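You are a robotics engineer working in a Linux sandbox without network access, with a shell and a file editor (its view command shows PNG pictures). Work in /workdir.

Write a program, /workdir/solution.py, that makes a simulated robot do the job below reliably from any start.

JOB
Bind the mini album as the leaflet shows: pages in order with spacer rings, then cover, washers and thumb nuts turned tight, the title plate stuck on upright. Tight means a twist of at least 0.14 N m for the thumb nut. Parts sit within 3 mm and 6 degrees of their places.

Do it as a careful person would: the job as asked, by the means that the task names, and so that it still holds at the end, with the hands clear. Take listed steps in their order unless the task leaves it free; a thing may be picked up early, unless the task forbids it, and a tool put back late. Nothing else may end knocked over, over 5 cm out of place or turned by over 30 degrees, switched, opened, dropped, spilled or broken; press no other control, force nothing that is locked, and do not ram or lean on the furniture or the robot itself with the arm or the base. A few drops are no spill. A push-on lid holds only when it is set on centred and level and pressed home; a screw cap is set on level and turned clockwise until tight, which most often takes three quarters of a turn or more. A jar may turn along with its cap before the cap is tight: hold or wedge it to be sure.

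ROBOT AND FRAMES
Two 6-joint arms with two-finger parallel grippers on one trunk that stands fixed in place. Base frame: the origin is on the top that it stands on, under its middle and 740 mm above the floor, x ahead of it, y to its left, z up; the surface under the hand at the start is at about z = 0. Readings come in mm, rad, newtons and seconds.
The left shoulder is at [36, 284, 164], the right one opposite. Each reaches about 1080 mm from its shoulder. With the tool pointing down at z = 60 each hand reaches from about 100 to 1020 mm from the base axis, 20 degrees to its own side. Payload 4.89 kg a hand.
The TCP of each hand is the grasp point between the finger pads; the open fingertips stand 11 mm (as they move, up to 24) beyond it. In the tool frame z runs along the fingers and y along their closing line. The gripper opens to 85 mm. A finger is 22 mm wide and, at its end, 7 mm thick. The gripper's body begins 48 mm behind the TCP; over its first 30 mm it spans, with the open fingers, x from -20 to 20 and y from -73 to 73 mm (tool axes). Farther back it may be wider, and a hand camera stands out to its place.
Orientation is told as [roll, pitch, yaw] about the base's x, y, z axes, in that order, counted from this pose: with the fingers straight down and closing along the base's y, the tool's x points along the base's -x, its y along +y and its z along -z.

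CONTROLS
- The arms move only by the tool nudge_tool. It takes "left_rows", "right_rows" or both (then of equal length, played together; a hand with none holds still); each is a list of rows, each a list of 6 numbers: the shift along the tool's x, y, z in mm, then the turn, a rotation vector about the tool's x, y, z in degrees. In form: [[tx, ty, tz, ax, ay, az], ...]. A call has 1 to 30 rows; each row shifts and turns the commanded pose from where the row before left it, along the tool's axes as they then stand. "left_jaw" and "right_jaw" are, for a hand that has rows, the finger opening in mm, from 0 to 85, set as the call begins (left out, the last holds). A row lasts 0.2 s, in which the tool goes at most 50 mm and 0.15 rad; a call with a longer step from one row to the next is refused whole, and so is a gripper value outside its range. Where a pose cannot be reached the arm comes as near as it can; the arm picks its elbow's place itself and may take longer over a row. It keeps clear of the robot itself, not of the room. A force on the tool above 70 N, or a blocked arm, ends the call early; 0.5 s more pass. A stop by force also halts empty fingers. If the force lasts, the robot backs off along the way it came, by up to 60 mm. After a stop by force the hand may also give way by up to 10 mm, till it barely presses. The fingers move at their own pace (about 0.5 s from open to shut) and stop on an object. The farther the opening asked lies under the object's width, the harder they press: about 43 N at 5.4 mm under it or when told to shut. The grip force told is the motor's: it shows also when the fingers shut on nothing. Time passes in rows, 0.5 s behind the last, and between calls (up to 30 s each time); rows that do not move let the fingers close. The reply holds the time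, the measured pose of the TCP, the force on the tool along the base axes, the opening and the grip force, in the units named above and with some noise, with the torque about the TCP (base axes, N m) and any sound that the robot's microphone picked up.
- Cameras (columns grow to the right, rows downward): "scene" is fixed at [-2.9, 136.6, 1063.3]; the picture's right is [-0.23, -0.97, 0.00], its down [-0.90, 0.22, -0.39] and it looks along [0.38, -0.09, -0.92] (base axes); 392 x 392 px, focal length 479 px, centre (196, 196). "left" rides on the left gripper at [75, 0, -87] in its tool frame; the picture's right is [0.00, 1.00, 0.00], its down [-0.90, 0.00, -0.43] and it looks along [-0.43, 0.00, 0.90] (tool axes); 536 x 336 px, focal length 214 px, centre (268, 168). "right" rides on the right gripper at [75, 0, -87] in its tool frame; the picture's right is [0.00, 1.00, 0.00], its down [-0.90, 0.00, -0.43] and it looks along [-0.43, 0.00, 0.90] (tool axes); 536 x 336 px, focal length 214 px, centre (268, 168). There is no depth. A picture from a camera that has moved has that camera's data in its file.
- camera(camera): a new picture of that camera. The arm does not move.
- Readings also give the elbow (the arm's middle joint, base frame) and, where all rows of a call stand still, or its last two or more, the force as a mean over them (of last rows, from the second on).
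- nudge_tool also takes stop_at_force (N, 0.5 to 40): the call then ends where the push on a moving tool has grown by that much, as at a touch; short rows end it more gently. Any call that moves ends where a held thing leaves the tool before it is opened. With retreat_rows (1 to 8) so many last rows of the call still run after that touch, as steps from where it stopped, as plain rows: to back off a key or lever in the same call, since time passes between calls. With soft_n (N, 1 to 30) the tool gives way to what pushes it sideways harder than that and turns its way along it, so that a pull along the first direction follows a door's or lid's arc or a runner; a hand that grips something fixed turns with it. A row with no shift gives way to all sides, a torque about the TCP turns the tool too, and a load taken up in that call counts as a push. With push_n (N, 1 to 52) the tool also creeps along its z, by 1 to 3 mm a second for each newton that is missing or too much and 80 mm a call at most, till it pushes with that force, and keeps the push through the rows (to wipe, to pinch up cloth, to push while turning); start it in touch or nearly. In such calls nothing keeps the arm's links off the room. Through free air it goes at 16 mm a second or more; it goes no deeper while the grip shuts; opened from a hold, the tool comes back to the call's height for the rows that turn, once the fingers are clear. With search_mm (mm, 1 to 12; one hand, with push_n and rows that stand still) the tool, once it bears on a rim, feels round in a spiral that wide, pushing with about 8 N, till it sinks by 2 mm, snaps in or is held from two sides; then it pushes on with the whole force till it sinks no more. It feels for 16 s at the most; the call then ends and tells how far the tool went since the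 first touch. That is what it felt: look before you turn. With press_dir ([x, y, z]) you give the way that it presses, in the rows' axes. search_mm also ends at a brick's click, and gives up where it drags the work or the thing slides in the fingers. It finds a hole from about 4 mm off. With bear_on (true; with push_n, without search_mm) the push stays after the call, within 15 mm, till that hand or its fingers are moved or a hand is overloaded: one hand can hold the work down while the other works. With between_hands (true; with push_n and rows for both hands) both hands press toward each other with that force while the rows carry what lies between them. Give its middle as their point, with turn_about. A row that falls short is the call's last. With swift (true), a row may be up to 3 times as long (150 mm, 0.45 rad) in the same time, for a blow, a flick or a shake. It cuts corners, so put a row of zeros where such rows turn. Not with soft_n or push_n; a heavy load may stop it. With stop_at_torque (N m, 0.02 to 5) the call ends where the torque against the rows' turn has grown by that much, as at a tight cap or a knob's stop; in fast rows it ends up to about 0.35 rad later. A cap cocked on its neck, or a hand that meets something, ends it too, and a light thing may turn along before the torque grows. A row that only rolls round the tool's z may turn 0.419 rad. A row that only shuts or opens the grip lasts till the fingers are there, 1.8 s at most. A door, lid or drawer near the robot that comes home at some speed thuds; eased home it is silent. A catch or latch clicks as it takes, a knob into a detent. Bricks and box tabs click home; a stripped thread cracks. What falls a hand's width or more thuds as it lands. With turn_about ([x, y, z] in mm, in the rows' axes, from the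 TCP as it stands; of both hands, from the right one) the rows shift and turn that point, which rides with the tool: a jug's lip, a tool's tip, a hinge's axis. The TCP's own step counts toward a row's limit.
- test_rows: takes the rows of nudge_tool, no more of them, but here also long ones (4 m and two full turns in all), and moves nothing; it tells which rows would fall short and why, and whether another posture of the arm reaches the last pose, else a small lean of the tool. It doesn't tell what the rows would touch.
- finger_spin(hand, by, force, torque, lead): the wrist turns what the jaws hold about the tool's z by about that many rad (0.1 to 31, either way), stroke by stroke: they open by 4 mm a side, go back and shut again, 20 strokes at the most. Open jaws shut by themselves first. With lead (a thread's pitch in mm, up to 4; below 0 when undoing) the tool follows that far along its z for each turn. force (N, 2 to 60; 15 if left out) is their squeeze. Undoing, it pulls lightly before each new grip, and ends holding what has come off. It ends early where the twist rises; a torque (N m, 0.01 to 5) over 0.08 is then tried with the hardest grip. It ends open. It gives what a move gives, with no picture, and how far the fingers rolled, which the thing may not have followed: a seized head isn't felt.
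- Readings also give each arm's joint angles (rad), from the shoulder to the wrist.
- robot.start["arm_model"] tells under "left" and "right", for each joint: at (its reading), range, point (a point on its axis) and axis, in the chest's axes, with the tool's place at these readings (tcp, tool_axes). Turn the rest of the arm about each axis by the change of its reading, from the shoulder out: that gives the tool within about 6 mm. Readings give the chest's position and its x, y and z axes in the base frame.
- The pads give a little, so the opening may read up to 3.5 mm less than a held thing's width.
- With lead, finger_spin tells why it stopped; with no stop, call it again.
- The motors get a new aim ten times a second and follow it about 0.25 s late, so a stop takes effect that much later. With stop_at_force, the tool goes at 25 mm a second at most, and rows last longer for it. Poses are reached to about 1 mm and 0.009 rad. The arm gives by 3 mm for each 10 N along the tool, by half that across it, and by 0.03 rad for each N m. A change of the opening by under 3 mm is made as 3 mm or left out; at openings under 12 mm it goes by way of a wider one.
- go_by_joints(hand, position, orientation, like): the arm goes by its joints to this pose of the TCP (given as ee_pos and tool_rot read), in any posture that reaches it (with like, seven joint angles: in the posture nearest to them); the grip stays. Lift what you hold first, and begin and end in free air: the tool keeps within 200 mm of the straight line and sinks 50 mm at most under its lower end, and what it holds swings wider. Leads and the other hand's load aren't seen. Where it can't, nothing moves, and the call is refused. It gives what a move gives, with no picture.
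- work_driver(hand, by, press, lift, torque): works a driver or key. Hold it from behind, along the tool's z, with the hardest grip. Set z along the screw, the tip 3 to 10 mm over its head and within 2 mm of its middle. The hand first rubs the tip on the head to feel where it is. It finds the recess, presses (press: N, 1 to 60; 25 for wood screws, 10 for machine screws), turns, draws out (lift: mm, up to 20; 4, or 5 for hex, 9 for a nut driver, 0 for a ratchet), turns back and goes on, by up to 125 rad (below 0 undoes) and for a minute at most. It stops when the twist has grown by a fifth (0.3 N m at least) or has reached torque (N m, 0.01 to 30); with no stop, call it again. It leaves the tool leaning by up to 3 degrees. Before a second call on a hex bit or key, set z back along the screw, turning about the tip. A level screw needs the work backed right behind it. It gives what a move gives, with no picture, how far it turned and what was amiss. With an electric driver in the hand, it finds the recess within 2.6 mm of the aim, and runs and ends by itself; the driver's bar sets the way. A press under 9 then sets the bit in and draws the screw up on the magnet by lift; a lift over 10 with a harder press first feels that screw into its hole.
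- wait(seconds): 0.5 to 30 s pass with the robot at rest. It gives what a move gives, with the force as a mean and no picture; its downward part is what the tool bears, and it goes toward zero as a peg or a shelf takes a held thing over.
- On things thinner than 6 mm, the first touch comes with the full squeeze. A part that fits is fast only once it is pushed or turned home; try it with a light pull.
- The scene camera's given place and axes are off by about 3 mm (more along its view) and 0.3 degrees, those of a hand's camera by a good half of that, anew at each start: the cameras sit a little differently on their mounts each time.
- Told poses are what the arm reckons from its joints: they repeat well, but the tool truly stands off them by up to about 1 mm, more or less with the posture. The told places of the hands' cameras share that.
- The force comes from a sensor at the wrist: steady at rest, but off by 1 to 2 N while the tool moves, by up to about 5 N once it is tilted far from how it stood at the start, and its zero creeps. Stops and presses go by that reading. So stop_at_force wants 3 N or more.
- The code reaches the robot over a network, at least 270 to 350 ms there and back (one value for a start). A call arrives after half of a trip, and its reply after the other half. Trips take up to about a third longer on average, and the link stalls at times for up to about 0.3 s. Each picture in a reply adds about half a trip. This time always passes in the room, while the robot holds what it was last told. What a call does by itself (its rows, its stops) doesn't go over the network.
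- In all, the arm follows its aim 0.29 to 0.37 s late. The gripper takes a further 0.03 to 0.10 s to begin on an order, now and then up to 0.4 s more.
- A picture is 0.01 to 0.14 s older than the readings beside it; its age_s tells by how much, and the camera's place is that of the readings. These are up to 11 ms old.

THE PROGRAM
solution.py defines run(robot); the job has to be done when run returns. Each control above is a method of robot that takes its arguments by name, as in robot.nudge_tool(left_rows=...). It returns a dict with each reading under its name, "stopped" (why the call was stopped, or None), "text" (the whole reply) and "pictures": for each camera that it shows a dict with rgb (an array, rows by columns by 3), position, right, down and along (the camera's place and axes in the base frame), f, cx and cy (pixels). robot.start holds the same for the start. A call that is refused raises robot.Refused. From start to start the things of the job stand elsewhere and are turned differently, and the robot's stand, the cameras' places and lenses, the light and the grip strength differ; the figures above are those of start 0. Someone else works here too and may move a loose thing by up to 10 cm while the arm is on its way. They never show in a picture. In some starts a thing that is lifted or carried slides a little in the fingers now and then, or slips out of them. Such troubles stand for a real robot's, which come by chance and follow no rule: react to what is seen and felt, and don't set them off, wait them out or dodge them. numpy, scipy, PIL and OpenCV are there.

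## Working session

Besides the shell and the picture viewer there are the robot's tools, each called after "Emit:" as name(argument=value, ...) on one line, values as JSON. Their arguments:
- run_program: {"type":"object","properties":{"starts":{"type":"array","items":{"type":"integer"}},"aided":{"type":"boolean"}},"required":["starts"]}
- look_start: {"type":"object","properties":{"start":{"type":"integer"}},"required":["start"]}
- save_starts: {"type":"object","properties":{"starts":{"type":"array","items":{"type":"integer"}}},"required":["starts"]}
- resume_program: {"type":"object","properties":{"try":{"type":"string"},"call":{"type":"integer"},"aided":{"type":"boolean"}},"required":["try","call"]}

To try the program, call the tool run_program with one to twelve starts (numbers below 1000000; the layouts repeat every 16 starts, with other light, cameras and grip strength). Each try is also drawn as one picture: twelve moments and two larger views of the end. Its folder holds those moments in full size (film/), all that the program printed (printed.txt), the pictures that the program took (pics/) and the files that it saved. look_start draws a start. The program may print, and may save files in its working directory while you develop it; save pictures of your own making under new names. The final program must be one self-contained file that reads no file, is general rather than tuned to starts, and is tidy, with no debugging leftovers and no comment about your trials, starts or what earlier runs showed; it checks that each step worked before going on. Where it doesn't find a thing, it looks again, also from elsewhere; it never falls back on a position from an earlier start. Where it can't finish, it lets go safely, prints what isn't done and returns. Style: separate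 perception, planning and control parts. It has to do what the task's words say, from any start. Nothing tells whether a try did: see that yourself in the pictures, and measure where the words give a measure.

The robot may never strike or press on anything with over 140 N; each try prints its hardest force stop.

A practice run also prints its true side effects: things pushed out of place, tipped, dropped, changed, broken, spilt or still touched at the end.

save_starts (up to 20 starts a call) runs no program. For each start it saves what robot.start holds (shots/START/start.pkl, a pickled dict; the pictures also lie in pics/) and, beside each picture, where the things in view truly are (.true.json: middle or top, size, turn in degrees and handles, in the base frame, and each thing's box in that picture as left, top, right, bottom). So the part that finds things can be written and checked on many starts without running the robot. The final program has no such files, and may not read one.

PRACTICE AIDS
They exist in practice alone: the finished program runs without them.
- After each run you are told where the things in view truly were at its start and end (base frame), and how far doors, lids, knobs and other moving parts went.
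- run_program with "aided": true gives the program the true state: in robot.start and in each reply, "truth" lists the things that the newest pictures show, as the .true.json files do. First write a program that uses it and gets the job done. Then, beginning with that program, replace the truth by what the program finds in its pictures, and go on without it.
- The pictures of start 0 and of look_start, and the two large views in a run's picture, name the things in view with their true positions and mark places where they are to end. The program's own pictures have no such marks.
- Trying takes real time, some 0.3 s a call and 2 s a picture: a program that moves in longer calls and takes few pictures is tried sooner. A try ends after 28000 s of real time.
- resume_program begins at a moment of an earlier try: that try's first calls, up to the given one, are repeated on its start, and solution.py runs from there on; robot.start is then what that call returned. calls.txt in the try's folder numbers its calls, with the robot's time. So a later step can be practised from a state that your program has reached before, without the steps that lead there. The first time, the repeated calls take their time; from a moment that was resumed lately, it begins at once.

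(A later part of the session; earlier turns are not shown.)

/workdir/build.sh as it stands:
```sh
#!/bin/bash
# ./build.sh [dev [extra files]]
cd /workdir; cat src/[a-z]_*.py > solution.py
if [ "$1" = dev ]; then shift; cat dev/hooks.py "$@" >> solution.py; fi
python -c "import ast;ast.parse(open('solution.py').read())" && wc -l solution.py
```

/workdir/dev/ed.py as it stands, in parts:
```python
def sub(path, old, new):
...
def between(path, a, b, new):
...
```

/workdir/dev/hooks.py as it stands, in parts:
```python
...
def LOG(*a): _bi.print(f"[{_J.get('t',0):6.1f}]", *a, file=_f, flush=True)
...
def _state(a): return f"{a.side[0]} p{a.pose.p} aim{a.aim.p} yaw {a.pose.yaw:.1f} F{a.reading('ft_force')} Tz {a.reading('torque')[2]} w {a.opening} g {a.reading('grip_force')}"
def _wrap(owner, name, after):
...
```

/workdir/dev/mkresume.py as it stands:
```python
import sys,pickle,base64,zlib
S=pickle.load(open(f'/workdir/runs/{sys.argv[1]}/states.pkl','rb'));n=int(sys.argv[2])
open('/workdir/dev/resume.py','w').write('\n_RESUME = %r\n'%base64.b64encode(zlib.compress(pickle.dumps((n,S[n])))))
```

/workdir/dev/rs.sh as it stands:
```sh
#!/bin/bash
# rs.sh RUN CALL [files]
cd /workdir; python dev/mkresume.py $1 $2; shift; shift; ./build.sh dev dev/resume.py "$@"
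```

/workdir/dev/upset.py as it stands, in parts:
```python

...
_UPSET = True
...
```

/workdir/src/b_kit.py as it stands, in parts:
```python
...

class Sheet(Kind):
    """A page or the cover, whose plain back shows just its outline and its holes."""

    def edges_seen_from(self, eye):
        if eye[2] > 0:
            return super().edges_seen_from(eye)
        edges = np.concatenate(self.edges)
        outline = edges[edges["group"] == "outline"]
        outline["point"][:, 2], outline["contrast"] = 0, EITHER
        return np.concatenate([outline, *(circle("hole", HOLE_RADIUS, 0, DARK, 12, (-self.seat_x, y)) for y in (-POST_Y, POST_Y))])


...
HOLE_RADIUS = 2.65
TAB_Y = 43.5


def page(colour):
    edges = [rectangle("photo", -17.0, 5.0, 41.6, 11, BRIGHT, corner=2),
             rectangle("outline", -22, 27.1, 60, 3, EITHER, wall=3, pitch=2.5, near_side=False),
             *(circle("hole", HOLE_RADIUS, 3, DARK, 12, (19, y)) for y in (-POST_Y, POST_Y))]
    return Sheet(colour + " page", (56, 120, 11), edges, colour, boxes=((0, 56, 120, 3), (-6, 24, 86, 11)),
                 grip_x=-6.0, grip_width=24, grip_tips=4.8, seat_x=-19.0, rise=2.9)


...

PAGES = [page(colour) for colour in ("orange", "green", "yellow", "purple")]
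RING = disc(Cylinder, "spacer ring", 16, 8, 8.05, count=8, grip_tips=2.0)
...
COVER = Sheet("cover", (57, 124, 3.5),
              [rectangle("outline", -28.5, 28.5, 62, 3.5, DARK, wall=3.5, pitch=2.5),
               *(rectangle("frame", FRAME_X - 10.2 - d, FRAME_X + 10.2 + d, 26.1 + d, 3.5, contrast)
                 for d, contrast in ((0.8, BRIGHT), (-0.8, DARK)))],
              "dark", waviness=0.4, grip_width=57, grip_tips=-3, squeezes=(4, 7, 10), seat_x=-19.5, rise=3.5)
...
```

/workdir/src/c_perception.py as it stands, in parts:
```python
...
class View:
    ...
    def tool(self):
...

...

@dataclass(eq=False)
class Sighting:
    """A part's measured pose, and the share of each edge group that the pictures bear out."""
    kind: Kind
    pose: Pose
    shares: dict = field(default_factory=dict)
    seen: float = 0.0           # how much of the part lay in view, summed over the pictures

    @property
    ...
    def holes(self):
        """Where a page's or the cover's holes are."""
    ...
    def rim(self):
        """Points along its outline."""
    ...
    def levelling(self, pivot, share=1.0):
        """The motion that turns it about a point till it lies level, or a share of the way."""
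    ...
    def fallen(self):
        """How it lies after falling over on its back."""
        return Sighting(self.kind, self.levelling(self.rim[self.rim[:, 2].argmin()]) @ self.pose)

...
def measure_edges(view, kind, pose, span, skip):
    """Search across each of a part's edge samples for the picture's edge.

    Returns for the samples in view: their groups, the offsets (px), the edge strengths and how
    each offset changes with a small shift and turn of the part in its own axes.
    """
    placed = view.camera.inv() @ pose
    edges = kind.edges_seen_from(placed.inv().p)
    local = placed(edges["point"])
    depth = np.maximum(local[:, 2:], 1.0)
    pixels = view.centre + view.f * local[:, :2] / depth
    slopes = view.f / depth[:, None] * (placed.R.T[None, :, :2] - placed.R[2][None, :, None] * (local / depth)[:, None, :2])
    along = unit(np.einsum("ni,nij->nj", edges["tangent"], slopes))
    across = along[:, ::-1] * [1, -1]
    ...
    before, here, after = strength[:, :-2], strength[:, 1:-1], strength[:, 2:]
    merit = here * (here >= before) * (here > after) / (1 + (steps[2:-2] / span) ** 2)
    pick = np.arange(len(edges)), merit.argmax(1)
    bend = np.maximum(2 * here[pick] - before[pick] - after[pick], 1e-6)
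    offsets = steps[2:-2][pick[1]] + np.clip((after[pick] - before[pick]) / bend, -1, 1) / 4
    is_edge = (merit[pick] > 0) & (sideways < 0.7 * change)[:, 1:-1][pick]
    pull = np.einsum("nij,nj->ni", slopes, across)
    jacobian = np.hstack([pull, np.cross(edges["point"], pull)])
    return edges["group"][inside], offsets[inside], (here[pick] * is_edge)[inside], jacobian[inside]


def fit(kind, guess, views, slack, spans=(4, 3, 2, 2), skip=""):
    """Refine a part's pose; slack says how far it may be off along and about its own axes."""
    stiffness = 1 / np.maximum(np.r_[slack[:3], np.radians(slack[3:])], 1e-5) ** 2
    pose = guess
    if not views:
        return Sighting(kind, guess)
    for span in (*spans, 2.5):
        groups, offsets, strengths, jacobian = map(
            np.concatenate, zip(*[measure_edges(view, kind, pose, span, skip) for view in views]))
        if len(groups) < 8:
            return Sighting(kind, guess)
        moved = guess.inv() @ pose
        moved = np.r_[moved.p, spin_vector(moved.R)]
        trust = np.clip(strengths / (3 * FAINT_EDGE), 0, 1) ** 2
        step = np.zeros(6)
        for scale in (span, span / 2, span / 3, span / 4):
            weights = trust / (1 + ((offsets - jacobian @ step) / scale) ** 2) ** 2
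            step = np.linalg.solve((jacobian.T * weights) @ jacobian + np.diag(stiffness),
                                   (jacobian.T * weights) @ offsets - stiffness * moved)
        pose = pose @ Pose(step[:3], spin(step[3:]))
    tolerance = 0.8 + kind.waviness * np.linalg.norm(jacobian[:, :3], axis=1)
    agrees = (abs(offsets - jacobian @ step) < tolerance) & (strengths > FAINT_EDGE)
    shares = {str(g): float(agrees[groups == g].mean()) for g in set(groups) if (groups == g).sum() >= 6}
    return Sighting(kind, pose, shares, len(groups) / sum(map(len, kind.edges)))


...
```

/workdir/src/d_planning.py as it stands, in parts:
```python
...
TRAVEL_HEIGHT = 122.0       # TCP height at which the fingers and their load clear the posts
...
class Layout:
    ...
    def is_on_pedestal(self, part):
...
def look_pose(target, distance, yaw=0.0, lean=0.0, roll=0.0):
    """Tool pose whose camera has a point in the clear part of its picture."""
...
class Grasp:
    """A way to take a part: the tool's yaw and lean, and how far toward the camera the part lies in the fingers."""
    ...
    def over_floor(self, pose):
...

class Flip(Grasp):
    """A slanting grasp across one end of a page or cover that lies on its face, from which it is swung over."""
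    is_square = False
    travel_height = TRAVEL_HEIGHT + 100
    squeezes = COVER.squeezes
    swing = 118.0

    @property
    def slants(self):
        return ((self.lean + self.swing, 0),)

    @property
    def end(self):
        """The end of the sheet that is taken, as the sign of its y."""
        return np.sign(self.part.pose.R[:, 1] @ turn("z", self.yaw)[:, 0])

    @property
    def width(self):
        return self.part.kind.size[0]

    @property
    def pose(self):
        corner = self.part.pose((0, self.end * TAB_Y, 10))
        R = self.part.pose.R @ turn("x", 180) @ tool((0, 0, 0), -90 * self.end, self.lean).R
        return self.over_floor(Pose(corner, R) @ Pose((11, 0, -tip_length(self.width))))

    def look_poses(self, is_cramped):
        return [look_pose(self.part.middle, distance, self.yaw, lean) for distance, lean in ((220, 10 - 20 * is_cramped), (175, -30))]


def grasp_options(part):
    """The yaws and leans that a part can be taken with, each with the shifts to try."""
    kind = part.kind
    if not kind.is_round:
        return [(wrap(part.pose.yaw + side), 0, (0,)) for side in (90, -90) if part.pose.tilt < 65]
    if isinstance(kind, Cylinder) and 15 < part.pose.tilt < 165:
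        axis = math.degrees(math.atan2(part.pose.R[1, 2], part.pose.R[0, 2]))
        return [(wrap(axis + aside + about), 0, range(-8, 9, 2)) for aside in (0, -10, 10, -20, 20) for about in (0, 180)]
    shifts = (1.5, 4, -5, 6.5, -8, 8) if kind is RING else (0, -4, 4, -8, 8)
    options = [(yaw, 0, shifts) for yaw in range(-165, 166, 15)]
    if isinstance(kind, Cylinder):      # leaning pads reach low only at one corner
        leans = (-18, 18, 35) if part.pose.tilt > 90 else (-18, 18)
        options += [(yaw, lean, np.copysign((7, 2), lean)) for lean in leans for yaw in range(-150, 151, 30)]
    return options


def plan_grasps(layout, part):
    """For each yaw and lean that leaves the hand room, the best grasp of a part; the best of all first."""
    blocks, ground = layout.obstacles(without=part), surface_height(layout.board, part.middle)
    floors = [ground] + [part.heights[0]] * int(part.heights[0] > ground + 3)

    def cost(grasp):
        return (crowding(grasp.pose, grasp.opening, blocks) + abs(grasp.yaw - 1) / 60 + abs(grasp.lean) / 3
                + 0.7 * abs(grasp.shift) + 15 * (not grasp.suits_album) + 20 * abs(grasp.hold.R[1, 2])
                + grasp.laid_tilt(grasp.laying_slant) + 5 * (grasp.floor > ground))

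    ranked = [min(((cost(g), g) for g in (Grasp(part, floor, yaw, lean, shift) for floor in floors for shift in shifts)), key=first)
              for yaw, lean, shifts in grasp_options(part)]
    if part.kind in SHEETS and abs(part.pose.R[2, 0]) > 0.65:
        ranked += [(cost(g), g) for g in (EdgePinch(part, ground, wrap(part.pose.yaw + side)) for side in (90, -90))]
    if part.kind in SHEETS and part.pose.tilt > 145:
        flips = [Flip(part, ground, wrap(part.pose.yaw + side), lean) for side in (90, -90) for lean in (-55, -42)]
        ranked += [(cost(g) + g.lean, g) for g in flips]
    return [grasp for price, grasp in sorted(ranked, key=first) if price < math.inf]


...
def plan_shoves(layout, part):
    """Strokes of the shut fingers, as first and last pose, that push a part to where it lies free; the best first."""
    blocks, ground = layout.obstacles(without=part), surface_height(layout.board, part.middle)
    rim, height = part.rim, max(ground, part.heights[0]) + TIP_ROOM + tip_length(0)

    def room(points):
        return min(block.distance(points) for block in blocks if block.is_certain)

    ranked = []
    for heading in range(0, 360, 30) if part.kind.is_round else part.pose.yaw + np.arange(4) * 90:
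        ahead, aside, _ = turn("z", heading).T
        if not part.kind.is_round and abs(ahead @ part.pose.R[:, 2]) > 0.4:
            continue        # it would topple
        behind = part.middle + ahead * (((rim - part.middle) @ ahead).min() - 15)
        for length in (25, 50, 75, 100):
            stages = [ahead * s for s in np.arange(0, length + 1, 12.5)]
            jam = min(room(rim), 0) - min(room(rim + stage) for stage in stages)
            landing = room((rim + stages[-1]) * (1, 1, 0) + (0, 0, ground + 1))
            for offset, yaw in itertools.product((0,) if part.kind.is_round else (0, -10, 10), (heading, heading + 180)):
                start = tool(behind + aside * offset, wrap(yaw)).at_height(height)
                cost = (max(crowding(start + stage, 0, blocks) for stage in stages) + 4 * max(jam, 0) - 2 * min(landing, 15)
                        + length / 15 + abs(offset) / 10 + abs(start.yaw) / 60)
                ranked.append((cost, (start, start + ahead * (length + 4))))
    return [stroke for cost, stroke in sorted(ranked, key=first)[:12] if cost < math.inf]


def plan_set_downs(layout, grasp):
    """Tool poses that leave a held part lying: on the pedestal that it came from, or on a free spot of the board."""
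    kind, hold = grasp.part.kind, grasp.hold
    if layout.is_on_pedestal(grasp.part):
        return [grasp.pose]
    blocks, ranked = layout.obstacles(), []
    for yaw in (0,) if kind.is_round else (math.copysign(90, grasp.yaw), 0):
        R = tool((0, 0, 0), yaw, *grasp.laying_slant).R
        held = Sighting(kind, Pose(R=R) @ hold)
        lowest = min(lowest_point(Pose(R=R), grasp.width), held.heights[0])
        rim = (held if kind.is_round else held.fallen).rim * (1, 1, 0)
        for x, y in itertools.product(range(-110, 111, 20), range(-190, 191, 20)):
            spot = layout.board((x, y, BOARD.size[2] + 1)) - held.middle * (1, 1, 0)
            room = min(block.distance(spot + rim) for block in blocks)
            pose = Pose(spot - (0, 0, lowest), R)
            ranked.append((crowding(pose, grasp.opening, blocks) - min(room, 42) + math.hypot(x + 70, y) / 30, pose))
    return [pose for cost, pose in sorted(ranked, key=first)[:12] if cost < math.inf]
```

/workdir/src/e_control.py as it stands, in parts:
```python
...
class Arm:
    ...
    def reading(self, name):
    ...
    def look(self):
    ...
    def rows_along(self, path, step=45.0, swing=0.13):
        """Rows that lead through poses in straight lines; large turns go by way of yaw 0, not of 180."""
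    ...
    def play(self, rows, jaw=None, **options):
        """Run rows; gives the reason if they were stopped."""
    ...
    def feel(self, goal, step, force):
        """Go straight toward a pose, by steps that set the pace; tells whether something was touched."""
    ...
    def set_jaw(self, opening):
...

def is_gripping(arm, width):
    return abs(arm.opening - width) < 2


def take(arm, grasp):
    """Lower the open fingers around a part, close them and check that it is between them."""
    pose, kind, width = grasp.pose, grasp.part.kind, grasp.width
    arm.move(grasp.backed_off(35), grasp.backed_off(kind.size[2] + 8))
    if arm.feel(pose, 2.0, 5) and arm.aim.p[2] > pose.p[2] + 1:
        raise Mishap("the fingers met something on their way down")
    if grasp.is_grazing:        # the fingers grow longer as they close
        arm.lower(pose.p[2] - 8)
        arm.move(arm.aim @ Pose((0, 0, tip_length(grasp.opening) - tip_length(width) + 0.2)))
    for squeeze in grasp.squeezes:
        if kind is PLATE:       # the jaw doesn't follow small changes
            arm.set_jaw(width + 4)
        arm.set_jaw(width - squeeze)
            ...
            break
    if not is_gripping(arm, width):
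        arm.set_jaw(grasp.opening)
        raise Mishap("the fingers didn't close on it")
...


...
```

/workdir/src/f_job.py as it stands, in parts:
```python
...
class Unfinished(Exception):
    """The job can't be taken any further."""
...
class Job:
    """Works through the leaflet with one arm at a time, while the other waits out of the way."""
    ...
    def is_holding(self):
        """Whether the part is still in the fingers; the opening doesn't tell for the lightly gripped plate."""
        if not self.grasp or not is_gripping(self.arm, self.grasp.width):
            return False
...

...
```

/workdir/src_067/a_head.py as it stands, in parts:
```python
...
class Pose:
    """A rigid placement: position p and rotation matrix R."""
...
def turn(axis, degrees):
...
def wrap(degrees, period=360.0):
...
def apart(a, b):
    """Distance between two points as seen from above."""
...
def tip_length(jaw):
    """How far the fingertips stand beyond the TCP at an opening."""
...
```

```bash
cd /workdir && cat dev/ed.py && python - <<'EOF'
import sys; sys.path.insert(0,'dev')
from ed import *
sub(V,'''    Returns for the samples in view: their groups, the offsets (px), the edge strengths and how
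    each offset changes with a small shift and turn of the part in its own axes.
''','''    Returns for the samples in view: their groups, the offsets (px), the edge strengths and how
    each offset changes with a small shift and turn of the part in its own axes; then their share.
''')
sub(V,"(here[pick] * is_edge)[inside], jacobian[inside]\n","(here[pick] * is_edge)[inside], jacobian[inside], [inside.mean()]\n")
sub(V,"groups, offsets, strengths, jacobian = map(","groups, offsets, strengths, jacobian, in_view = map(")
sub(V,"len(groups) / sum(map(len, kind.edges)))","in_view.sum())")
sub(V,'''        """How it lies after falling over on its back."""
        return Sighting(self.kind, self.levelling(self.rim[self.rim[:, 2].argmin()]) @ self.pose)''',
'''        """How it lies after falling over on its back, if it leans that way."""
        if self.kind.is_round or self.pose.tilt > 90:
            return self
        return Sighting(self.kind, self.levelling(self.rim[self.rim[:, 2].argmin()]) @ self.pose)''')

# tabs
sub(K,'''class Sheet(Kind):
    """A page or the cover, whose plain back shows just its outline and its holes."""
''','''@dataclass(eq=False)
class Sheet(Kind):
    """A page or the cover, whose plain back shows just its outline and its holes."""
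    tab: float = None           # the y of a page's index tab, beside which it is narrower

    def width_at(self, y):
        return self.size[0] - TAB_DEPTH * (self.tab not in (None, y))
''')
sub(K,"TAB_Y = 43.5\n","TAB_DEPTH, TAB_PLACES = 7.0, (43.5, 14.5, -14.5, -43.5)\n")
sub(K,"def page(colour):","def page(colour, tab):")
sub(K,"seat_x=-19.0, rise=2.9)","seat_x=-19.0, rise=2.9, tab=tab)")
sub(K,'PAGES = [page(colour) for colour in ("orange", "green", "yellow", "purple")]','PAGES = list(map(page, ("orange", "green", "yellow", "purple"), TAB_PLACES))')

between(P,"class Flip(Grasp):","def grasp_options(part):",'''class CrossGrasp(Grasp):
    """A grasp across a sheet that lies on its face, shifted along it: upright to move it, leaning to swing it over."""
    is_square = False
    travel_height = TRAVEL_HEIGHT + 100
    squeezes = COVER.squeezes
    swing = 118.0

    @property
    def slants(self):
        return ((self.lean + self.swing * bool(self.lean), 0),)

    @property
    def width(self):
        return self.part.kind.width_at(self.shift)

    @property
    def pose(self):
        part = self.part
        R = part.pose.R @ turn("x", 180) @ tool((0, 0, 0), math.copysign(90, wrap(self.yaw - part.pose.yaw + 180)), self.lean).R
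        tips = part.pose(((part.kind.size[0] - self.width) / 2, self.shift, 10))
        return self.over_floor(Pose(tips, R) @ Pose((11 * bool(self.lean), 0, -tip_length(self.width))))

    def look_poses(self, is_cramped):
        return [look_pose(self.part.middle, distance, self.yaw, lean)
                for distance, lean in ((220, 10 - 20 * is_cramped), (175, max(self.lean, -30)))]


def cross_grasps(part, floor):
    for yaw in (wrap(part.pose.yaw + 90), wrap(part.pose.yaw - 90)):
        far_end = max(TAB_PLACES, key=lambda y: y * part.pose.R[:, 1] @ turn("z", yaw)[:, 0])
        yield from (CrossGrasp(part, floor, yaw, lean, far_end) for lean in (-55, -42))
        yield from (CrossGrasp(part, floor, yaw, 0, y) for y in TAB_PLACES)


''')
sub(P,'''        flips = [Flip(part, ground, wrap(part.pose.yaw + side), lean) for side in (90, -90) for lean in (-55, -42)]
        ranked += [(cost(g) + g.lean, g) for g in flips]
''','''        ranked += [(cost(g) + g.lean, g) for g in cross_grasps(part, ground)]
''')
sub(P,"rim = (held if kind.is_round else held.fallen).rim * (1, 1, 0)","rim = held.fallen.rim * (1, 1, 0)")
sub(P,"    if layout.is_on_pedestal(grasp.part):\n        return [grasp.pose]","    if layout.is_on_pedestal(grasp.part) and grasp.suits_album:\n        return [grasp.pose]")
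sub(P,"return [(wrap(part.pose.yaw + side), 0, (0,)) for side in (90, -90) if part.pose.tilt < 65]",
"shifts = kind.size[1] * np.array([0, -0.12, 0.12, -0.24, 0.24])\n        return [(wrap(part.pose.yaw + side), 0, shifts) for side in (90, -90) if part.pose.tilt < 65]")
sub(P,'''            landing = room((rim + stages[-1]) * (1, 1, 0) + (0, 0, ground + 1))
''','''            landed = (part.fallen.rim + stages[-1]) * (1, 1, 0) + (0, 0, ground)
            freedom = 2 * min(room(landed + (0, 0, 1)), 15) + min(room(landed.mean(0, keepdims=True) + (0, 0, 25)), 60)
''')
sub(P,"+ 4 * max(jam, 0) - 2 * min(landing, 15)","+ 4 * max(jam, 0) - freedom")
EOF
grep -n "def between" -A8 dev/ed.py; cat dev/lib.py | head -40
```

```text
def sub(path, old, new):
    s=open(path).read(); assert s.count(old)==1,(path,old[:60],s.count(old)); open(path,'w').write(s.replace(old,new))
def between(path, a, b, new):
    s=open(path).read(); i=s.index(a); j=s.index(b,i); open(path,'w').write(s[:i]+new+s[j:])
A,K,V,P,C,J,H='src/a_head.py','src/b_kit.py','src/c_perception.py','src/d_planning.py','src/e_control.py','src/f_job.py','dev/hooks.py'
3:def between(path, a, b, new):
4-    s=open(path).read(); i=s.index(a); j=s.index(b,i); open(path,'w').write(s[:i]+new+s[j:])
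5-A,K,V,P,C,J,H='src/a_head.py','src/b_kit.py','src/c_perception.py','src/d_planning.py','src/e_control.py','src/f_job.py','dev/hooks.py'
import glob,sys,time
sys.path.insert(0,'/workdir/dev')
for f in sorted(glob.glob('/workdir/src/[a-z]_*.py')): exec(compile(open(f).read(),f,'exec'))
from data import *
from mont import mont
np.set_printoptions(suppress=True,linewidth=200,precision=2)
def views(d,side,cal=None):
    cal=cal or Calibration();V=[]
    for x in d['D']:
        if x['side']==side:
            v=View(x['pic'],x['tool'][0],x['jaw'],cal);v.tag=x['tag'];v.truth=x['truth'];V.append(v)
    return V
def iscal(v): return isinstance(v.tag,str) and v.tag[:3] in('cal','ove')
def calviews(s,d,side):
    sh,p,R=pickle.load(open('/workdir/dev/cal.pkl','rb'))[s,side]
    return views(d,side,Calibration(sh,Pose(p,R),True))
def patch(v,pose,hx,hy,res):
    xs=hx-(np.arange(int(2*hx/res))+.5)*res;ys=hy-(np.arange(int(2*hy/res))+.5)*res
    X,Y=np.meshgrid(xs,ys,indexing='ij');uv=v.project(pose(np.stack([X,Y,0*X],-1)))
    return v.sample(v.rgb,uv,cv2.INTER_CUBIC),v.sample(v.free,uv,cv2.INTER_NEAREST)>0

def kind_of(t,B):
    n=t['name']
    if 'page' in n:
        r=np.array(t['centre'][:2])-B[:2]
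        return PAGES[int(np.argmin([apart(r,q) for q in((15,-255),(-90,255),(115,255),(-90,-255))]))]
    return {'spacer ring':RING,'thumb nut':NUT,'flower washer':WASHER,'album front cover':COVER,'title plate':PLATE}.get(n)
def true_pose(t): return flat((*t['centre'][:2],t['foot_top_z'][0]))
def pairs(V):
    return [(a,b) for a,b in zip(V,V[1:]) if a.tag[0]=='c1' and b.tag[0]=='c2']

def load(run):
    D=pickle.load(open(glob.glob(f'/workdir/runs/{run}*/views.pkl')[0] if '_' not in run else f'/workdir/runs/{run}/views.pkl','rb'));V=[]
    last={d['side']:d['cal'] for d in D}
    for n,d in enumerate(D):
        c=last[d['side']];d['pic']['rgb']=cv2.imdecode(d['pic']['rgb'],1)
        v=View(d['pic'],d['tool'][0],d['jaw'],Calibration(c[0],Pose(c[1],c[2]),True));v.d=d;v.n=n;v.truth=d['truth'];v.tag=d['tag'];V.append(v)
    return V
def overlay(v,kind,pose,scale=2,col=(255,0,0),im=None):
    if im is None: im=cv2.resize(v.rgb,None,fx=scale,fy=scale,interpolation=cv2.INTER_CUBIC)[...,::-1].copy()
```

```bash
cd /workdir && cat > dev/exp3.py <<'EOF'

_take9 = take
def take(arm, grasp):
    _take9(arm, grasp)
    p0 = arm.aim
    def rep(tag, r):
        v = arm.look()
        LOG('EXP', tag, r, _state(arm), arm.reading('torque'), [(t['name'][-5:], t['centre'], t['yaw'], t['tilt']) for t in v.truth if apart(t['centre'], p0.p) < 50])
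    def up(tag):
        a = arm.aim
        r = arm.feel(a + (0, 0, 12), 1.0, 5); rep(tag, r)
        if not r: raise Unfinished('free')
        arm.play(arm.rows_along([a], 2)); arm.aim = a
    up('up')
    for d in ((-12, 0, 0), (12, 0, 0), (0, 12, 0), (0, -12, 0)):
        r = arm.feel(p0 + d, 1.0, 5); rep(d, r)
        up('up')
        arm.play(arm.rows_along([p0], 2)); arm.aim = p0
    for ax, d in (('x', 8), ('x', -8), ('y', 6), ('y', -6), ('z', 10), ('z', -10)):
        g = p0 @ Pose(R=turn(ax, d)) + (0, 0, 3)
        r = arm.play(arm.rows_along([g], 2, 0.03), stop_at_force=8); arm.aim = arm.pose; rep((ax, d), r)
        up('up')
        arm.play(arm.rows_along([p0], 2, 0.03)); arm.aim = p0
    raise Unfinished('stuck')
Job.withdraw = lambda j: None
EOF
dev/rs.sh 072_start1023 72 dev/upset.py dev/exp3.py
```

```text
2176 solution.py
```

Emit:
resume_program(try="072_start1023", call=72, aided=true)

```text
start 1023: the program ran to its end; ended at 233 s after 104 calls; force stops 0; side effects: al page0 is still touched; picture: runs/073_start1023/film.png
truly, at the start (base frame, mm): album page middle [370.0, -170.0, 21.0], turned -90.0 degrees; spacer ring middle [342.0, -32.0, 12.0], turned -31.0 degrees; spacer ring middle [319.0, 331.0, 12.0], turned -145.0 degrees; album page middle [265.0, 340.0, 21.0], turned -90.0 degrees; spacer ring middle [376.0, 173.0, 12.0], turned -121.0 degrees; spacer ring middle [352.0, 238.0, 12.0], turned -140.0 degrees; album page middle [470.0, 340.0, 21.0], turned -90.0 degrees; spacer ring middle [209.0, 210.0, 12.0], turned 51.0 degrees; spacer ring middle [185.0, 276.0, 8.0], turned -161.0 degrees; album page middle [265.0, -170.0, 21.0], turned -90.0 degrees; spacer ring middle [117.0, 181.0, 4.0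], turned -28.0 degrees; spacer ring middle [144.0, 7.0, 4.0], turned -129.0 degrees; album front cover middle [471.0, -170.0, 18.0], turned -90.0 degrees; title plate middle [370.0, 340.0, 19.0], turned -90.0 degrees; flower washer middle [460.0, 210.0, 18.0], turned -90.0 degrees; flower washer middle [460.0, -40.0, 18.0], turned -90.0 degrees
truly, at the end (base frame, mm): album page middle [343.0, 99.0, 15.0], turned -106.0 degrees; spacer ring middle [341.0, -26.0, 12.0], turned -31.0 degrees; spacer ring middle [282.0, 330.0, 12.0], turned -142.0 degrees; album page middle [220.0, 335.0, 18.0], turned -89.0 degrees; spacer ring middle [368.0, 179.0, 12.0], turned -119.0 degrees; album page middle [416.0, 341.0, 13.0], turned -83.0 degrees; spacer ring middle [181.0, 211.0, 8.0], turned 89.0 degrees; spacer ring middle [180.0, 273.0, 8.0], turned -180.0 degrees; album page middle [267.0, -161.0, 21.0], turned -90.0 degrees; spacer ring middle [117.0, 181.0, 4.0], turned -28.0 degrees; spacer ring middle [144.0, 7.0, 4.0], turned -129.0 degrees; album front cover middle [463.0, -161.0, 18.0], turned -90.0 degrees; title plate middle [366.0, 347.0, 19.0], turned -89.0 degrees; flower washer middle [434.0, 215.0, 10.0], turned -89.0 degrees; flower washer middle [443.0, -32.0, 10.0], turned -89.0 degrees; thumb nut middle [416.0, 168.0, 14.0], turned -176.0 degrees
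Stopped: stuck
Not done: orange page at 12 mm; spacer ring on the left post at 15 mm; spacer ring on the right post at 15 mm; green page at 23 mm; spacer ring on the left post at 26 mm; spacer ring on the right post at 26 mm; yellow page at 34 mm; spacer ring on the left post at 36 mm; spacer ring on the right post at 36 mm; purple page at 44 mm; spacer ring on the left post at 47 mm; spacer ring on the right post at 47 mm; cover at 55 mm; washer on the left post at 59 mm; washer on the right post at 59 mm; thumb nut on the left post at 62 mm; thumb nut on the right post at 62 mm; title plate at 59 mm
```

```bash
cd /workdir && grep "EXP\|took" runs/073_start1023/log.txt | sed -E 's/aim\[[^]]*\]//' | cut -c1-250
```

```text
[ 177.9]    took orange page shift 0.0 l p[334.4  96.5  40.2]  yaw 73.9 F[-7.3, 1.7, 8.3] Tz 0.13 w 24.0 g 34.4 want [335.66  96.36  39.34]
[ 178.9] EXP up True l p[334.5  96.7  40.4]  yaw 73.9 F[-5.5, -0.3, 5.5] Tz 0.02 w 24.0 g 34.1 [0.07, 0.3, 0.02] [(' page', [340.0, 97.0, 16.0], -106.0, 3)]
[ 181.5] EXP (-12, 0, 0) True l p[335.5  96.5  40.4]  yaw 73.8 F[-5.1, -0.1, 3.8] Tz -0.02 w 24.0 g 33.7 [-0.05, -0.06, -0.02] [(' page', [340.0, 96.0, 16.0], -106.0, 3)]
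[ 183.0] EXP up True l p[334.2  96.5  40.6]  yaw 73.8 F[1.2, -0.7, -11.3] Tz -0.1 w 24.0 g 33.9 [-0.16, 0.2, -0.1] [(' page', [339.0, 97.0, 16.0], -106.0, 3)]
[ 186.7] EXP (12, 0, 0) True l p[336.   95.9  40.6]  yaw 73.6 F[-11.9, 4.8, 23.9] Tz 0.14 w 24.0 g 33.7 [0.19, 0.09, 0.14] [(' page', [341.0, 96.0, 16.0], -106.0, 3)]
[ 188.2] EXP up True l p[334.8  96.3  40.7]  yaw 73.7 F[-8.9, 3.0, 13.7] Tz 0.13 w 24.0 g 33.7 [0.05, 0.01, 0.13] [(' page', [340.0, 97.0, 16.0], -106.0, 3)]
[ 191.9] EXP (0, 12, 0) True l p[336.4  96.5  40.5]  yaw 73.8 F[-14.8, 5.9, 29.9] Tz 0.08 w 24.0 g 33.7 [0.31, 0.45, 0.08] [(' page', [341.0, 97.0, 16.0], -106.0, 3)]
[ 193.3] EXP up True l p[336.   97.1  40.2]  yaw 73.7 F[-8.2, 1.6, 9.7] Tz 0.02 w 24.0 g 33.7 [0.17, 0.26, 0.02] [(' page', [341.0, 98.0, 16.0], -106.0, 3)]
[ 197.1] EXP (0, -12, 0) True l p[336.3  96.5  37.4]  yaw 73.9 F[-10.2, 4.2, 18.1] Tz 0.15 w 24.0 g 33.6 [0.2, 0.1, 0.15] [(' page', [342.0, 98.0, 16.0], -106.0, 3)]
[ 198.8] EXP up True l p[336.   96.6  38.3]  yaw 74.0 F[-6.2, 3.3, 7.7] Tz 0.07 w 24.0 g 34.0 [0.14, 0.29, 0.07] [(' page', [341.0, 97.0, 15.0], -106.0, 3)]
[ 202.7] EXP ('x', 8) stopped in row 1 (left hand): the force on the tool changed by as much as was asked; the commanded pose now lies on the row's line, as far along as the tool got l p[335.   95.8  38.6]  yaw 73.7 F[-1.7, 0.8, -1.5] Tz 0.15 w 24.0 
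[ 204.2] EXP up True l p[335.5  96.   38.7]  yaw 73.6 F[-1.3, 1.4, -0.1] Tz -0.03 w 24.0 g 33.5 [-0.04, 0.35, -0.03] [(' page', [341.0, 97.0, 15.0], -106.0, 3)]
[ 208.0] EXP ('x', -8) stopped in row 1 (left hand): the force on the tool changed by as much as was asked; the commanded pose now lies on the row's line, as far along as the tool got l p[335.7  96.8  38.9]  yaw 73.6 F[-0.7, -0.8, -1.5] Tz -0.01 w 24
[ 209.4] EXP up True l p[335.8  96.9  38.9]  yaw 73.6 F[-11.4, 3.7, 19.2] Tz 0.07 w 24.0 g 33.5 [0.18, 0.14, 0.07] [(' page', [342.0, 98.0, 15.0], -106.0, 3)]
[ 213.2] EXP ('y', 6) stopped in row 1 (left hand): the force on the tool changed by as much as was asked; the commanded pose now lies on the row's line, as far along as the tool got l p[335.4  96.6  39.2]  yaw 74.0 F[1.1, -0.7, -4.7] Tz -0.06 w 24.0
[ 214.6] EXP up True l p[335.4  96.7  39.3]  yaw 74.0 F[-6.9, 0.9, 7.1] Tz -0.01 w 24.0 g 33.9 [0.06, -0.21, -0.01] [(' page', [341.0, 98.0, 15.0], -106.0, 3)]
[ 218.4] EXP ('y', -6) stopped in row 1 (left hand): the force on the tool changed by as much as was asked; the commanded pose now lies on the row's line, as far along as the tool got l p[335.9  95.9  39.8]  yaw 74.1 F[-0.6, -1.1, -2.4] Tz -0.04 w 24
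[ 219.8] EXP up True l p[335.3  96.1  39.7]  yaw 74.1 F[-10.0, 2.5, 11.2] Tz 0.07 w 24.0 g 33.7 [0.22, 0.05, 0.07] [(' page', [341.0, 98.0, 15.0], -106.0, 3)]
[ 223.6] EXP ('z', 10) stopped in row 1 (left hand): the force on the tool changed by as much as was asked; the commanded pose now lies on the row's line, as far along as the tool got l p[336.   95.9  39.1]  yaw 73.7 F[1.7, -0.9, -6.3] Tz -0.03 w 24.
[ 225.1] EXP up True l p[335.7  96.2  39.3]  yaw 73.7 F[-1.5, -0.4, -1.4] Tz 0.02 w 24.0 g 33.7 [-0.25, -0.31, 0.02] [(' page', [341.0, 98.0, 15.0], -106.0, 3)]
[ 228.8] EXP ('z', -10) stopped in row 1 (left hand): the force on the tool changed by as much as was asked; the commanded pose now lies on the row's line, as far along as the tool got l p[336.2  96.8  39.6]  yaw 74.0 F[-10.9, 5.4, 14.8] Tz -0.02 w 2
[ 230.2] EXP up True l p[335.8  96.5  39.8]  yaw 74.1 F[-0.6, -0.7, -4.1] Tz -0.07 w 24.0 g 33.8 [-0.13, 0.39, -0.07] [(' page', [342.0, 99.0, 15.0], -106.0, 3)]
```

```bash
cd /workdir && for r in 1020 1021 1022; do grep "DROP\|== recover" runs/072_start$r/log.txt | cut -c1-150; done; cat >> dev/upset.py <<'EOF'
_wrap(None, 'shove', lambda r, a, s, e: LOG('   SHOVED', s.p, e.p, _state(a)))
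_wrap(None, 'take', lambda r, a, g: type(g) is not Grasp and LOG('   SPECIAL', type(g).__name__, g.yaw, g.lean, g.shift))
_wrap(None, 'let_go', lambda r, a, w: LOG('   LETGO', _state(a), a.pose.R[:, 2]))
EOF
dev/rs.sh 072_start1020 74 dev/upset.py
```

```text
[ 115.6] DROP orange page at 12 mm [-6.65 42.67 38.  ] [([288.0, 127.0, 17.0], -95.0, 178)]
[ 115.6] == recover call 74 orange page at 12 mm
[ 198.6] == recover call 136 orange page at 12 mm
[ 247.2] == recover call 173 orange page at 12 mm
[ 112.2] DROP orange page at 12 mm [-51.84  36.14  38.  ] [([331.0, 22.0, 17.0], -87.0, 9)]
[ 112.2] == recover call 74 orange page at 12 mm
[ 314.3] DROP green page at 23 mm [  6.4  -23.92   8.  ] [([362.0, -40.0, 28.0], -99.0, 0)]
[ 314.3] == recover call 196 green page at 23 mm
[ 471.8] == recover call 299 green page at 23 mm
[ 522.7] DROP green page at 23 mm [11.73 62.76 38.  ] [([369.0, 55.0, 24.0], -128.0, 11)]
[ 522.7] == recover call 329 green page at 23 mm
[ 644.0] == recover call 405 green page at 23 mm
[ 834.5] DROP yellow page at 34 mm [48.36 39.95  8.  ] []
[ 834.5] == recover call 510 yellow page at 34 mm
[ 952.0] == recover call 583 yellow page at 34 mm
[ 998.9] DROP yellow page at 34 mm [19.6 44.1  8. ] [([398.0, 43.0, 61.0], -109.0, 56)]
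[ 998.9] == recover call 613 yellow page at 34 mm
[1206.9] == recover call 735 yellow page at 34 mm
[1252.3] DROP yellow page at 34 mm [-27.59 -24.97   8.  ] [([334.0, -37.0, 27.0], -85.0, 33)]
[1252.3] == recover call 758 yellow page at 34 mm
[1482.3] DROP purple page at 44 mm [22.92 44.88  8.  ] [([437.0, 48.0, 13.0], -75.0, 180)]
[1482.3] == recover call 889 purple page at 44 mm
[1606.6] == recover call 962 purple page at 44 mm
[1698.3] == recover call 1011 purple page at 44 mm
[1795.4] == recover call 1066 purple page at 44 mm
[1886.7] == recover call 1115 purple page at 44 mm
[1982.3] == recover call 1170 purple page at 44 mm
[2074.1] == recover call 1219 purple page at 44 mm
[2164.4] == recover call 1268 purple page at 44 mm
[2254.5] == recover call 1317 purple page at 44 mm
[ 105.0] == recover call 67 orange page at 12 mm
[ 395.7] DROP green page at 23 mm [-6.55 52.59  8.  ] [([310.0, 147.0, 25.0], -95.0, 11)]
[ 395.7] == recover call 239 green page at 23 mm
[ 484.5] DROP green page at 23 mm [-59.75 -55.75   8.  ] [([264.0, 33.0, 16.0], -67.0, 5)]
[ 484.5] == recover call 294 green page at 23 mm
[ 635.8] == recover call 385 spacer ring on the left post at 26 mm
[ 759.0] DROP yellow page at 34 mm [-15.69 -52.64   8.  ] [([304.0, 30.0, 35.0], -95.0, 21)]
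[ 759.0] == recover call 458 yellow page at 34 mm
[ 832.7] DROP yellow page at 34 mm [23.03 48.12  8.  ] [([312.0, 153.0, 32.0], -117.0, 20)]
[ 832.7] == recover call 506 yellow page at 34 mm
[ 908.1] DROP yellow page at 34 mm [-40.25  19.08   8.  ] [([287.0, 102.0, 28.0], -85.0, 35)]
[ 908.1] == recover call 554 yellow page at 34 mm
[1120.6] == recover call 679 purple page at 44 mm
[1194.6] DROP purple page at 44 mm [ 16.87 -67.12   8.  ] [([341.0, 16.0, 54.0], -108.0, 45)]
[1194.6] == recover call 727 purple page at 44 mm
[1474.2] DROP purple page at 44 mm [ 39.94 -28.11   8.  ] [([385.0, 73.0, 15.0], -95.0, 4)]
[1474.2] == recover call 889 purple page at 44 mm
[1593.5] == recover call 962 purple page at 44 mm
[1689.5] == recover call 1017 purple page at 44 mm
[1785.2] == recover call 1072 purple page at 44 mm
[1881.4] == recover call 1127 purple page at 44 mm
[1977.7] == recover call 1182 purple page at 44 mm
[2073.4] == recover call 1237 purple page at 44 mm
[2169.5] == recover call 1292 purple page at 44 mm
[2265.6] == recover call 1347 purple page at 44 mm
2154 solution.py
```

Emit:
resume_program(try="072_start1020", call=74, aided=true)

```text
start 1020: the program ran to its end; ended at 352 s after 153 calls; force stops 0; side effects: none; picture: runs/074_start1020/film.png
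truly, at the start (base frame, mm): album page middle [320.0, -170.0, 21.0], turned -90.0 degrees; spacer ring middle [395.0, 20.0, 12.0], turned -35.0 degrees; album page middle [215.0, 340.0, 21.0], turned -90.0 degrees; album page middle [420.0, 340.0, 21.0], turned -90.0 degrees; album page middle [215.0, -170.0, 21.0], turned -90.0 degrees; album front cover middle [421.0, -170.0, 18.0], turned -90.0 degrees; title plate middle [320.0, 340.0, 19.0], turned -90.0 degrees; flower washer middle [410.0, 210.0, 18.0], turned -90.0 degrees; flower washer middle [410.0, -40.0, 18.0], turned -90.0 degrees; thumb nut middle [420.0, 145.0, 14.0], turned -90.0 degrees; album leaflet middle [566.0, 85.0, 133.0], turned -90.0 degrees; purple t-shirt middle [283.0, 579.0, 32.0], its own corners (two of the hem, then the upper outer ends) [[204.0, 575.0, 1.0], [276.0, 583.0, 1.0], [332.0, 481.0, 1.0], [228.0, 656.0, 1.0]], the middle of its top edge [367.0, 557.0, 5.0], 20% lying open; album back cover middle [320.0, 85.0, 40.0], turned -90.0 degrees
truly, at the end (base frame, mm): album page middle [319.0, 85.0, 17.0], turned -90.0 degrees; spacer ring middle [395.0, 20.0, 12.0], turned -35.0 degrees; spacer ring middle [281.0, -43.0, 12.0], turned 116.0 degrees; album page middle [215.0, 340.0, 21.0], turned -90.0 degrees; spacer ring middle [298.0, 289.0, 12.0], turned 45.0 degrees; spacer ring middle [253.0, -79.0, 12.0], turned 57.0 degrees; album page middle [420.0, 340.0, 21.0], turned -90.0 degrees; spacer ring middle [311.0, 180.0, 12.0], turned 166.0 degrees; album page middle [215.0, -170.0, 21.0], turned -90.0 degrees; album front cover middle [421.0, -170.0, 18.0], turned -90.0 degrees; title plate middle [320.0, 340.0, 19.0], turned -90.0 degrees; flower washer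 middle [410.0, 210.0, 18.0], turned -90.0 degrees; flower washer middle [410.0, -40.0, 18.0], turned -90.0 degrees; thumb nut middle [420.0, 145.0, 14.0], turned -90.0 degrees; thumb nut middle [294.0, 217.0, 14.0], turned 125.0 degrees; album back cover middle [320.0, 85.0, 40.0], turned -90.0 degrees
orange page at 12 mm: the fingers didn't close on it
orange page at 12 mm: it has to be laid down and taken anew
Stopped: test over: bound
Not done: orange page at 12 mm; spacer ring on the left post at 15 mm; spacer ring on the right post at 15 mm; green page at 23 mm; spacer ring on the left post at 26 mm; spacer ring on the right post at 26 mm; yellow page at 34 mm; spacer ring on the left post at 36 mm; spacer ring on the right post at 36 mm; purple page at 44 mm; spacer ring on the left post at 47 mm; spacer ring on the right post at 47 mm; cover at 55 mm; washer on the left post at 59 mm; washer on the right post at 59 mm; thumb nut on the left post at 62 mm; thumb nut on the right post at 62 mm; title plate at 59 mm
```

```bash
cd /workdir && cut -c1-230 runs/074_start1020/log.txt | grep -v "stock\|seated" | head -50; grep -n "left_jaw': [45]" runs/074_start1020/full.txt | cut -c1-200 | head -20
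```

```text
[   0.0] == recover call 74 orange page at 12 mm
[ 120.8]    LETGO l p[314.1  86.  147.8] aim[314.36  85.85 147.27] yaw -89.9 F[-0.6, 0.1, -0.5] Tz -0.02 w 32.0 g 0.1 [-0.  0. -1.]
[ 159.2] == bind call 106 orange page at 12 mm
[ 164.9]    again #9 orange page [286.15 127.83  17.36] yaw -4.9 tilt 177 {'hole': 1.0, 'outline': 1.0} seen 1.0 moved [0.18 0.31 0.04] [('page', [288.0, 127.0, 17.0], -95.0, 178)]
[ 167.1]    again #10 orange page [286.17 127.74  17.52] yaw -4.8 tilt 178 {'hole': 0.96, 'outline': 1.0} seen 1.8 moved [ 0.02 -0.09  0.16] [('page', [288.0, 127.0, 17.0], -95.0, 178)]
[ 177.7] >> orange page at 12 mm: the fingers didn't close on it
[ 177.7] == recover call 120 orange page at 12 mm
[ 182.2]    LETGO l p[280.3 113.4  59.2] aim[280.29 113.87  59.14] yaw 85.0 F[-0.1, 0.2, -0.3] Tz -0.03 w 57.6 g 0.1 [ 0.03 -0.01 -1.  ]
[ 226.9]    again #20 orange page [283.55 127.97  17.04] yaw -5.3 tilt 179 {'hole': 1.0, 'outline': 1.0} seen 1.0 moved [ 0.05 -0.   -0.22] [('page', [285.0, 127.0, 17.0], -95.0, 178)]
[ 230.0]    again #21 orange page [283.64 127.98  17.16] yaw -5.3 tilt 178 {'hole': 1.0, 'outline': 1.0} seen 2.0 moved [0.09 0.01 0.12] [('page', [285.0, 127.0, 17.0], -95.0, 178)]
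[ 241.9]    took orange page shift -43.5 l p[274.9  73.7  33.3] aim[274.71  73.97  33.31] yaw -95.4 F[1.2, -1.6, 1.4] Tz 0.17 w 50.8 g 26.2 want [274.71  73.97  33.31]
[ 241.9]    SPECIAL CrossGrasp -95.21663664895763 -55 -43.5
[ 241.9] >> orange page at 12 mm: it has to be laid down and taken anew
[ 241.9] == recover call 165 orange page at 12 mm
[ 258.4]    touch to 102.1 l p[154.1 153.2 106.2] aim[154.03 152.43 106.2 ] yaw -0.1 F[-0.1, -2.6, 3.0] Tz 0.4 w 50.8 g 26.2
[ 262.9]    LETGO l p[132.  153.  118.3] aim[131.76 152.43 118.05] yaw -0.1 F[-0.2, -2.9, 1.7] Tz 0.44 w 57.1 g 0.1 [ 0.89 -0.   -0.45]
[ 304.1]    again #31 orange page [150.04 158.27  18.35] yaw -92.8 tilt 11 {'hole': 1.0, 'outline': 0.95, 'photo': 1.0} seen 1.0 moved [-0.19  0.33 -0.14] [('page', [151.0, 158.0, 19.0], 177.0, 11)]
[ 306.3]    again #32 orange page [150.18 158.2   18.17] yaw -92.7 tilt 11 {'hole': 1.0, 'outline': 0.94, 'photo': 0.98} seen 1.8 moved [ 0.14 -0.06 -0.18] [('page', [151.0, 158.0, 19.0], 177.0, 11)]
[ 314.2]    took orange page shift 0.0 l p[150.2 160.1  42.7] aim[150.17 159.68  42.28] yaw -2.8 F[-0.2, -0.1, 1.1] Tz -0.01 w 24.0 g 26.7 want [150.17 159.68  42.28]
[ 318.4]    inhand #33 orange page [-0.12  0.19  0.  ] -0.05 {'outline': 0.91, 'photo': 0.98, 'hole': 1.0} 0.70 [319.97  85.76  98.19] [('page', [320.0, 85.0, 99.0], -90.0, 1)]
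[ 322.0]    weigh -0.0
[ 338.8]    touch to 37.2 l p[314.2  85.6  40.9] aim[314.5   85.69  40.9 ] yaw 90.1 F[-0.1, -0.1, 0.6] Tz -0.02 w 24.0 g 26.6
[ 341.7]    LETGO l p[314.1  85.8  66. ] aim[314.43  85.72  65.92] yaw 90.1 F[-0.8, 0.1, -0.6] Tz -0.02 w 32.0 g 0.1 [-0.  0. -1.]
[ 348.5] >> Stopped: test over: bound
[ 351.4] >> Not done: orange page at 12 mm; spacer ring on the left post at 15 mm; spacer ring on the right post at 15 mm; green page at 23 mm; spacer ring on the left post at 26 mm; spacer ring on the right post at 26 mm; yellow 
[ 351.4] end, cpu 10.949480281
24:118 174.8 nudge_ l 3 {'left_jaw': 45.0} [281.6, 113.2, 34.3] [-0.028, 0.007, 1.483] [-0.4, 0.2, 0.5] 53.2 26.4 []
28:122 180.8 nudge_ l 3 {'left_jaw': 57.0} [281.6, 113.2, 34.3] [-0.028, 0.007, 1.483] [-0.4, 0.3, 0.3] 57.6 0.0 []
48:162 238.1 nudge_ l 3 {'left_jaw': 45.0} [274.9, 73.7, 33.3] [0.051, 0.965, -1.623] [1.1, -1.5, 1.7] 50.8 15.0 []
50:164 240.8 nudge_ l 3 {'left_jaw': 42.0} [274.9, 73.7, 33.3] [0.051, 0.965, -1.623] [1.1, -1.5, 1.6] 50.8 25.7 []
56:171 261.6 nudge_ l 3 {'left_jaw': 57.0} [154.1, 153.2, 106.2] [0.0, -1.099, -0.001] [-0.4, -2.9, 2.1] 57.1 0.1 []
74:209 313.1 nudge_ l 3 {'left_jaw': 4.0} [150.2, 160.1, 42.7] [0.19, -0.003, -0.049] [-0.5, 0.0, 0.8] 24.0 27.0 []
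```

View /workdir/runs/074_start1020/film.png

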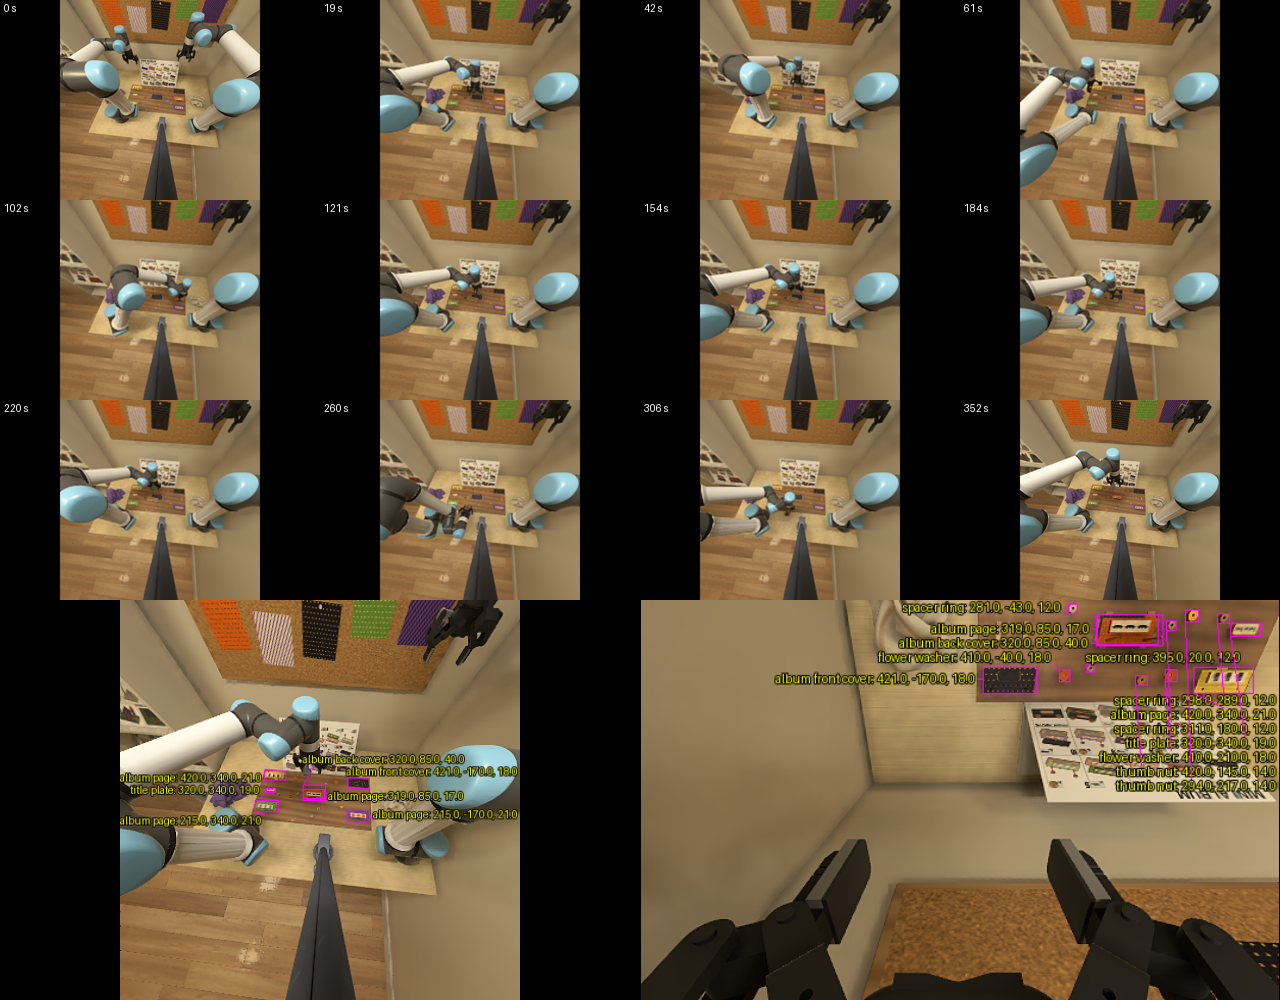

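```bash
cd /workdir && python - <<'EOF'
import sys; sys.path.insert(0,'dev')
from ed import *
sub(K,'''@dataclass(eq=False)
class Sheet(Kind):
    """A page or the cover, whose plain back shows just its outline and its holes."""
    tab: float = None           # the y of a page's index tab, beside which it is narrower

    def width_at(self, y):
        return self.size[0] - TAB_DEPTH * (self.tab not in (None, y))
''','''class Sheet(Kind):
    """A page or the cover, whose plain back shows just its outline and its holes."""
''')
sub(K,"TAB_DEPTH, TAB_PLACES = 7.0, (43.5, 14.5, -14.5, -43.5)\n","")
sub(K,"def page(colour, tab):","def page(colour):")
sub(K,"seat_x=-19.0, rise=2.9, tab=tab)","seat_x=-19.0, rise=2.9)")
sub(K,'PAGES = list(map(page, ("orange", "green", "yellow", "purple"), TAB_PLACES))','PAGES = [page(colour) for colour in ("orange", "green", "yellow", "purple")]')
sub(P,'''    squeezes = COVER.squeezes
    swing = 118.0
''','''    width, leeway = 53.0, 4.5       # a page is wider at its index tab than beside it
    squeezes = (6, 9, 12)
    swing = 118.0
''')
sub(P,'''    @property
    def width(self):
        return self.part.kind.width_at(self.shift)

''','')
sub(P,"tips = part.pose(((part.kind.size[0] - self.width) / 2, self.shift, 10))","tips = part.pose((1.5, self.shift, 9))")
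sub(P,'''        far_end = max(TAB_PLACES, key=lambda y: y * part.pose.R[:, 1] @ turn("z", yaw)[:, 0])
''','''        far_end = math.copysign(43, part.pose.R[:, 1] @ turn("z", yaw)[:, 0])
''')
sub(P,"for y in TAB_PLACES)","for y in range(-40, 41, 20))")
sub(P,'''    travel_height = TRAVEL_HEIGHT
    slants =''','''    travel_height = TRAVEL_HEIGHT
    leeway = 2.0                # how far the opening may read off the width
    slants =''')
sub(C,'''def is_gripping(arm, width):
    return abs(arm.opening - width) < 2
''','''def is_gripping(arm, width, leeway=Grasp.leeway):
    return abs(arm.opening - width) < leeway
''')
sub(C,"    if not is_gripping(arm, width):\n        arm.set_jaw(grasp.opening)","    if not is_gripping(arm, width, grasp.leeway):\n        arm.set_jaw(grasp.opening)")
sub(J,"not is_gripping(self.arm, self.grasp.width):","not is_gripping(self.arm, self.grasp.width, self.grasp.leeway):")
EOF
dev/rs.sh 072_start1021 889 dev/upset.py
```

```text
2146 solution.py
```

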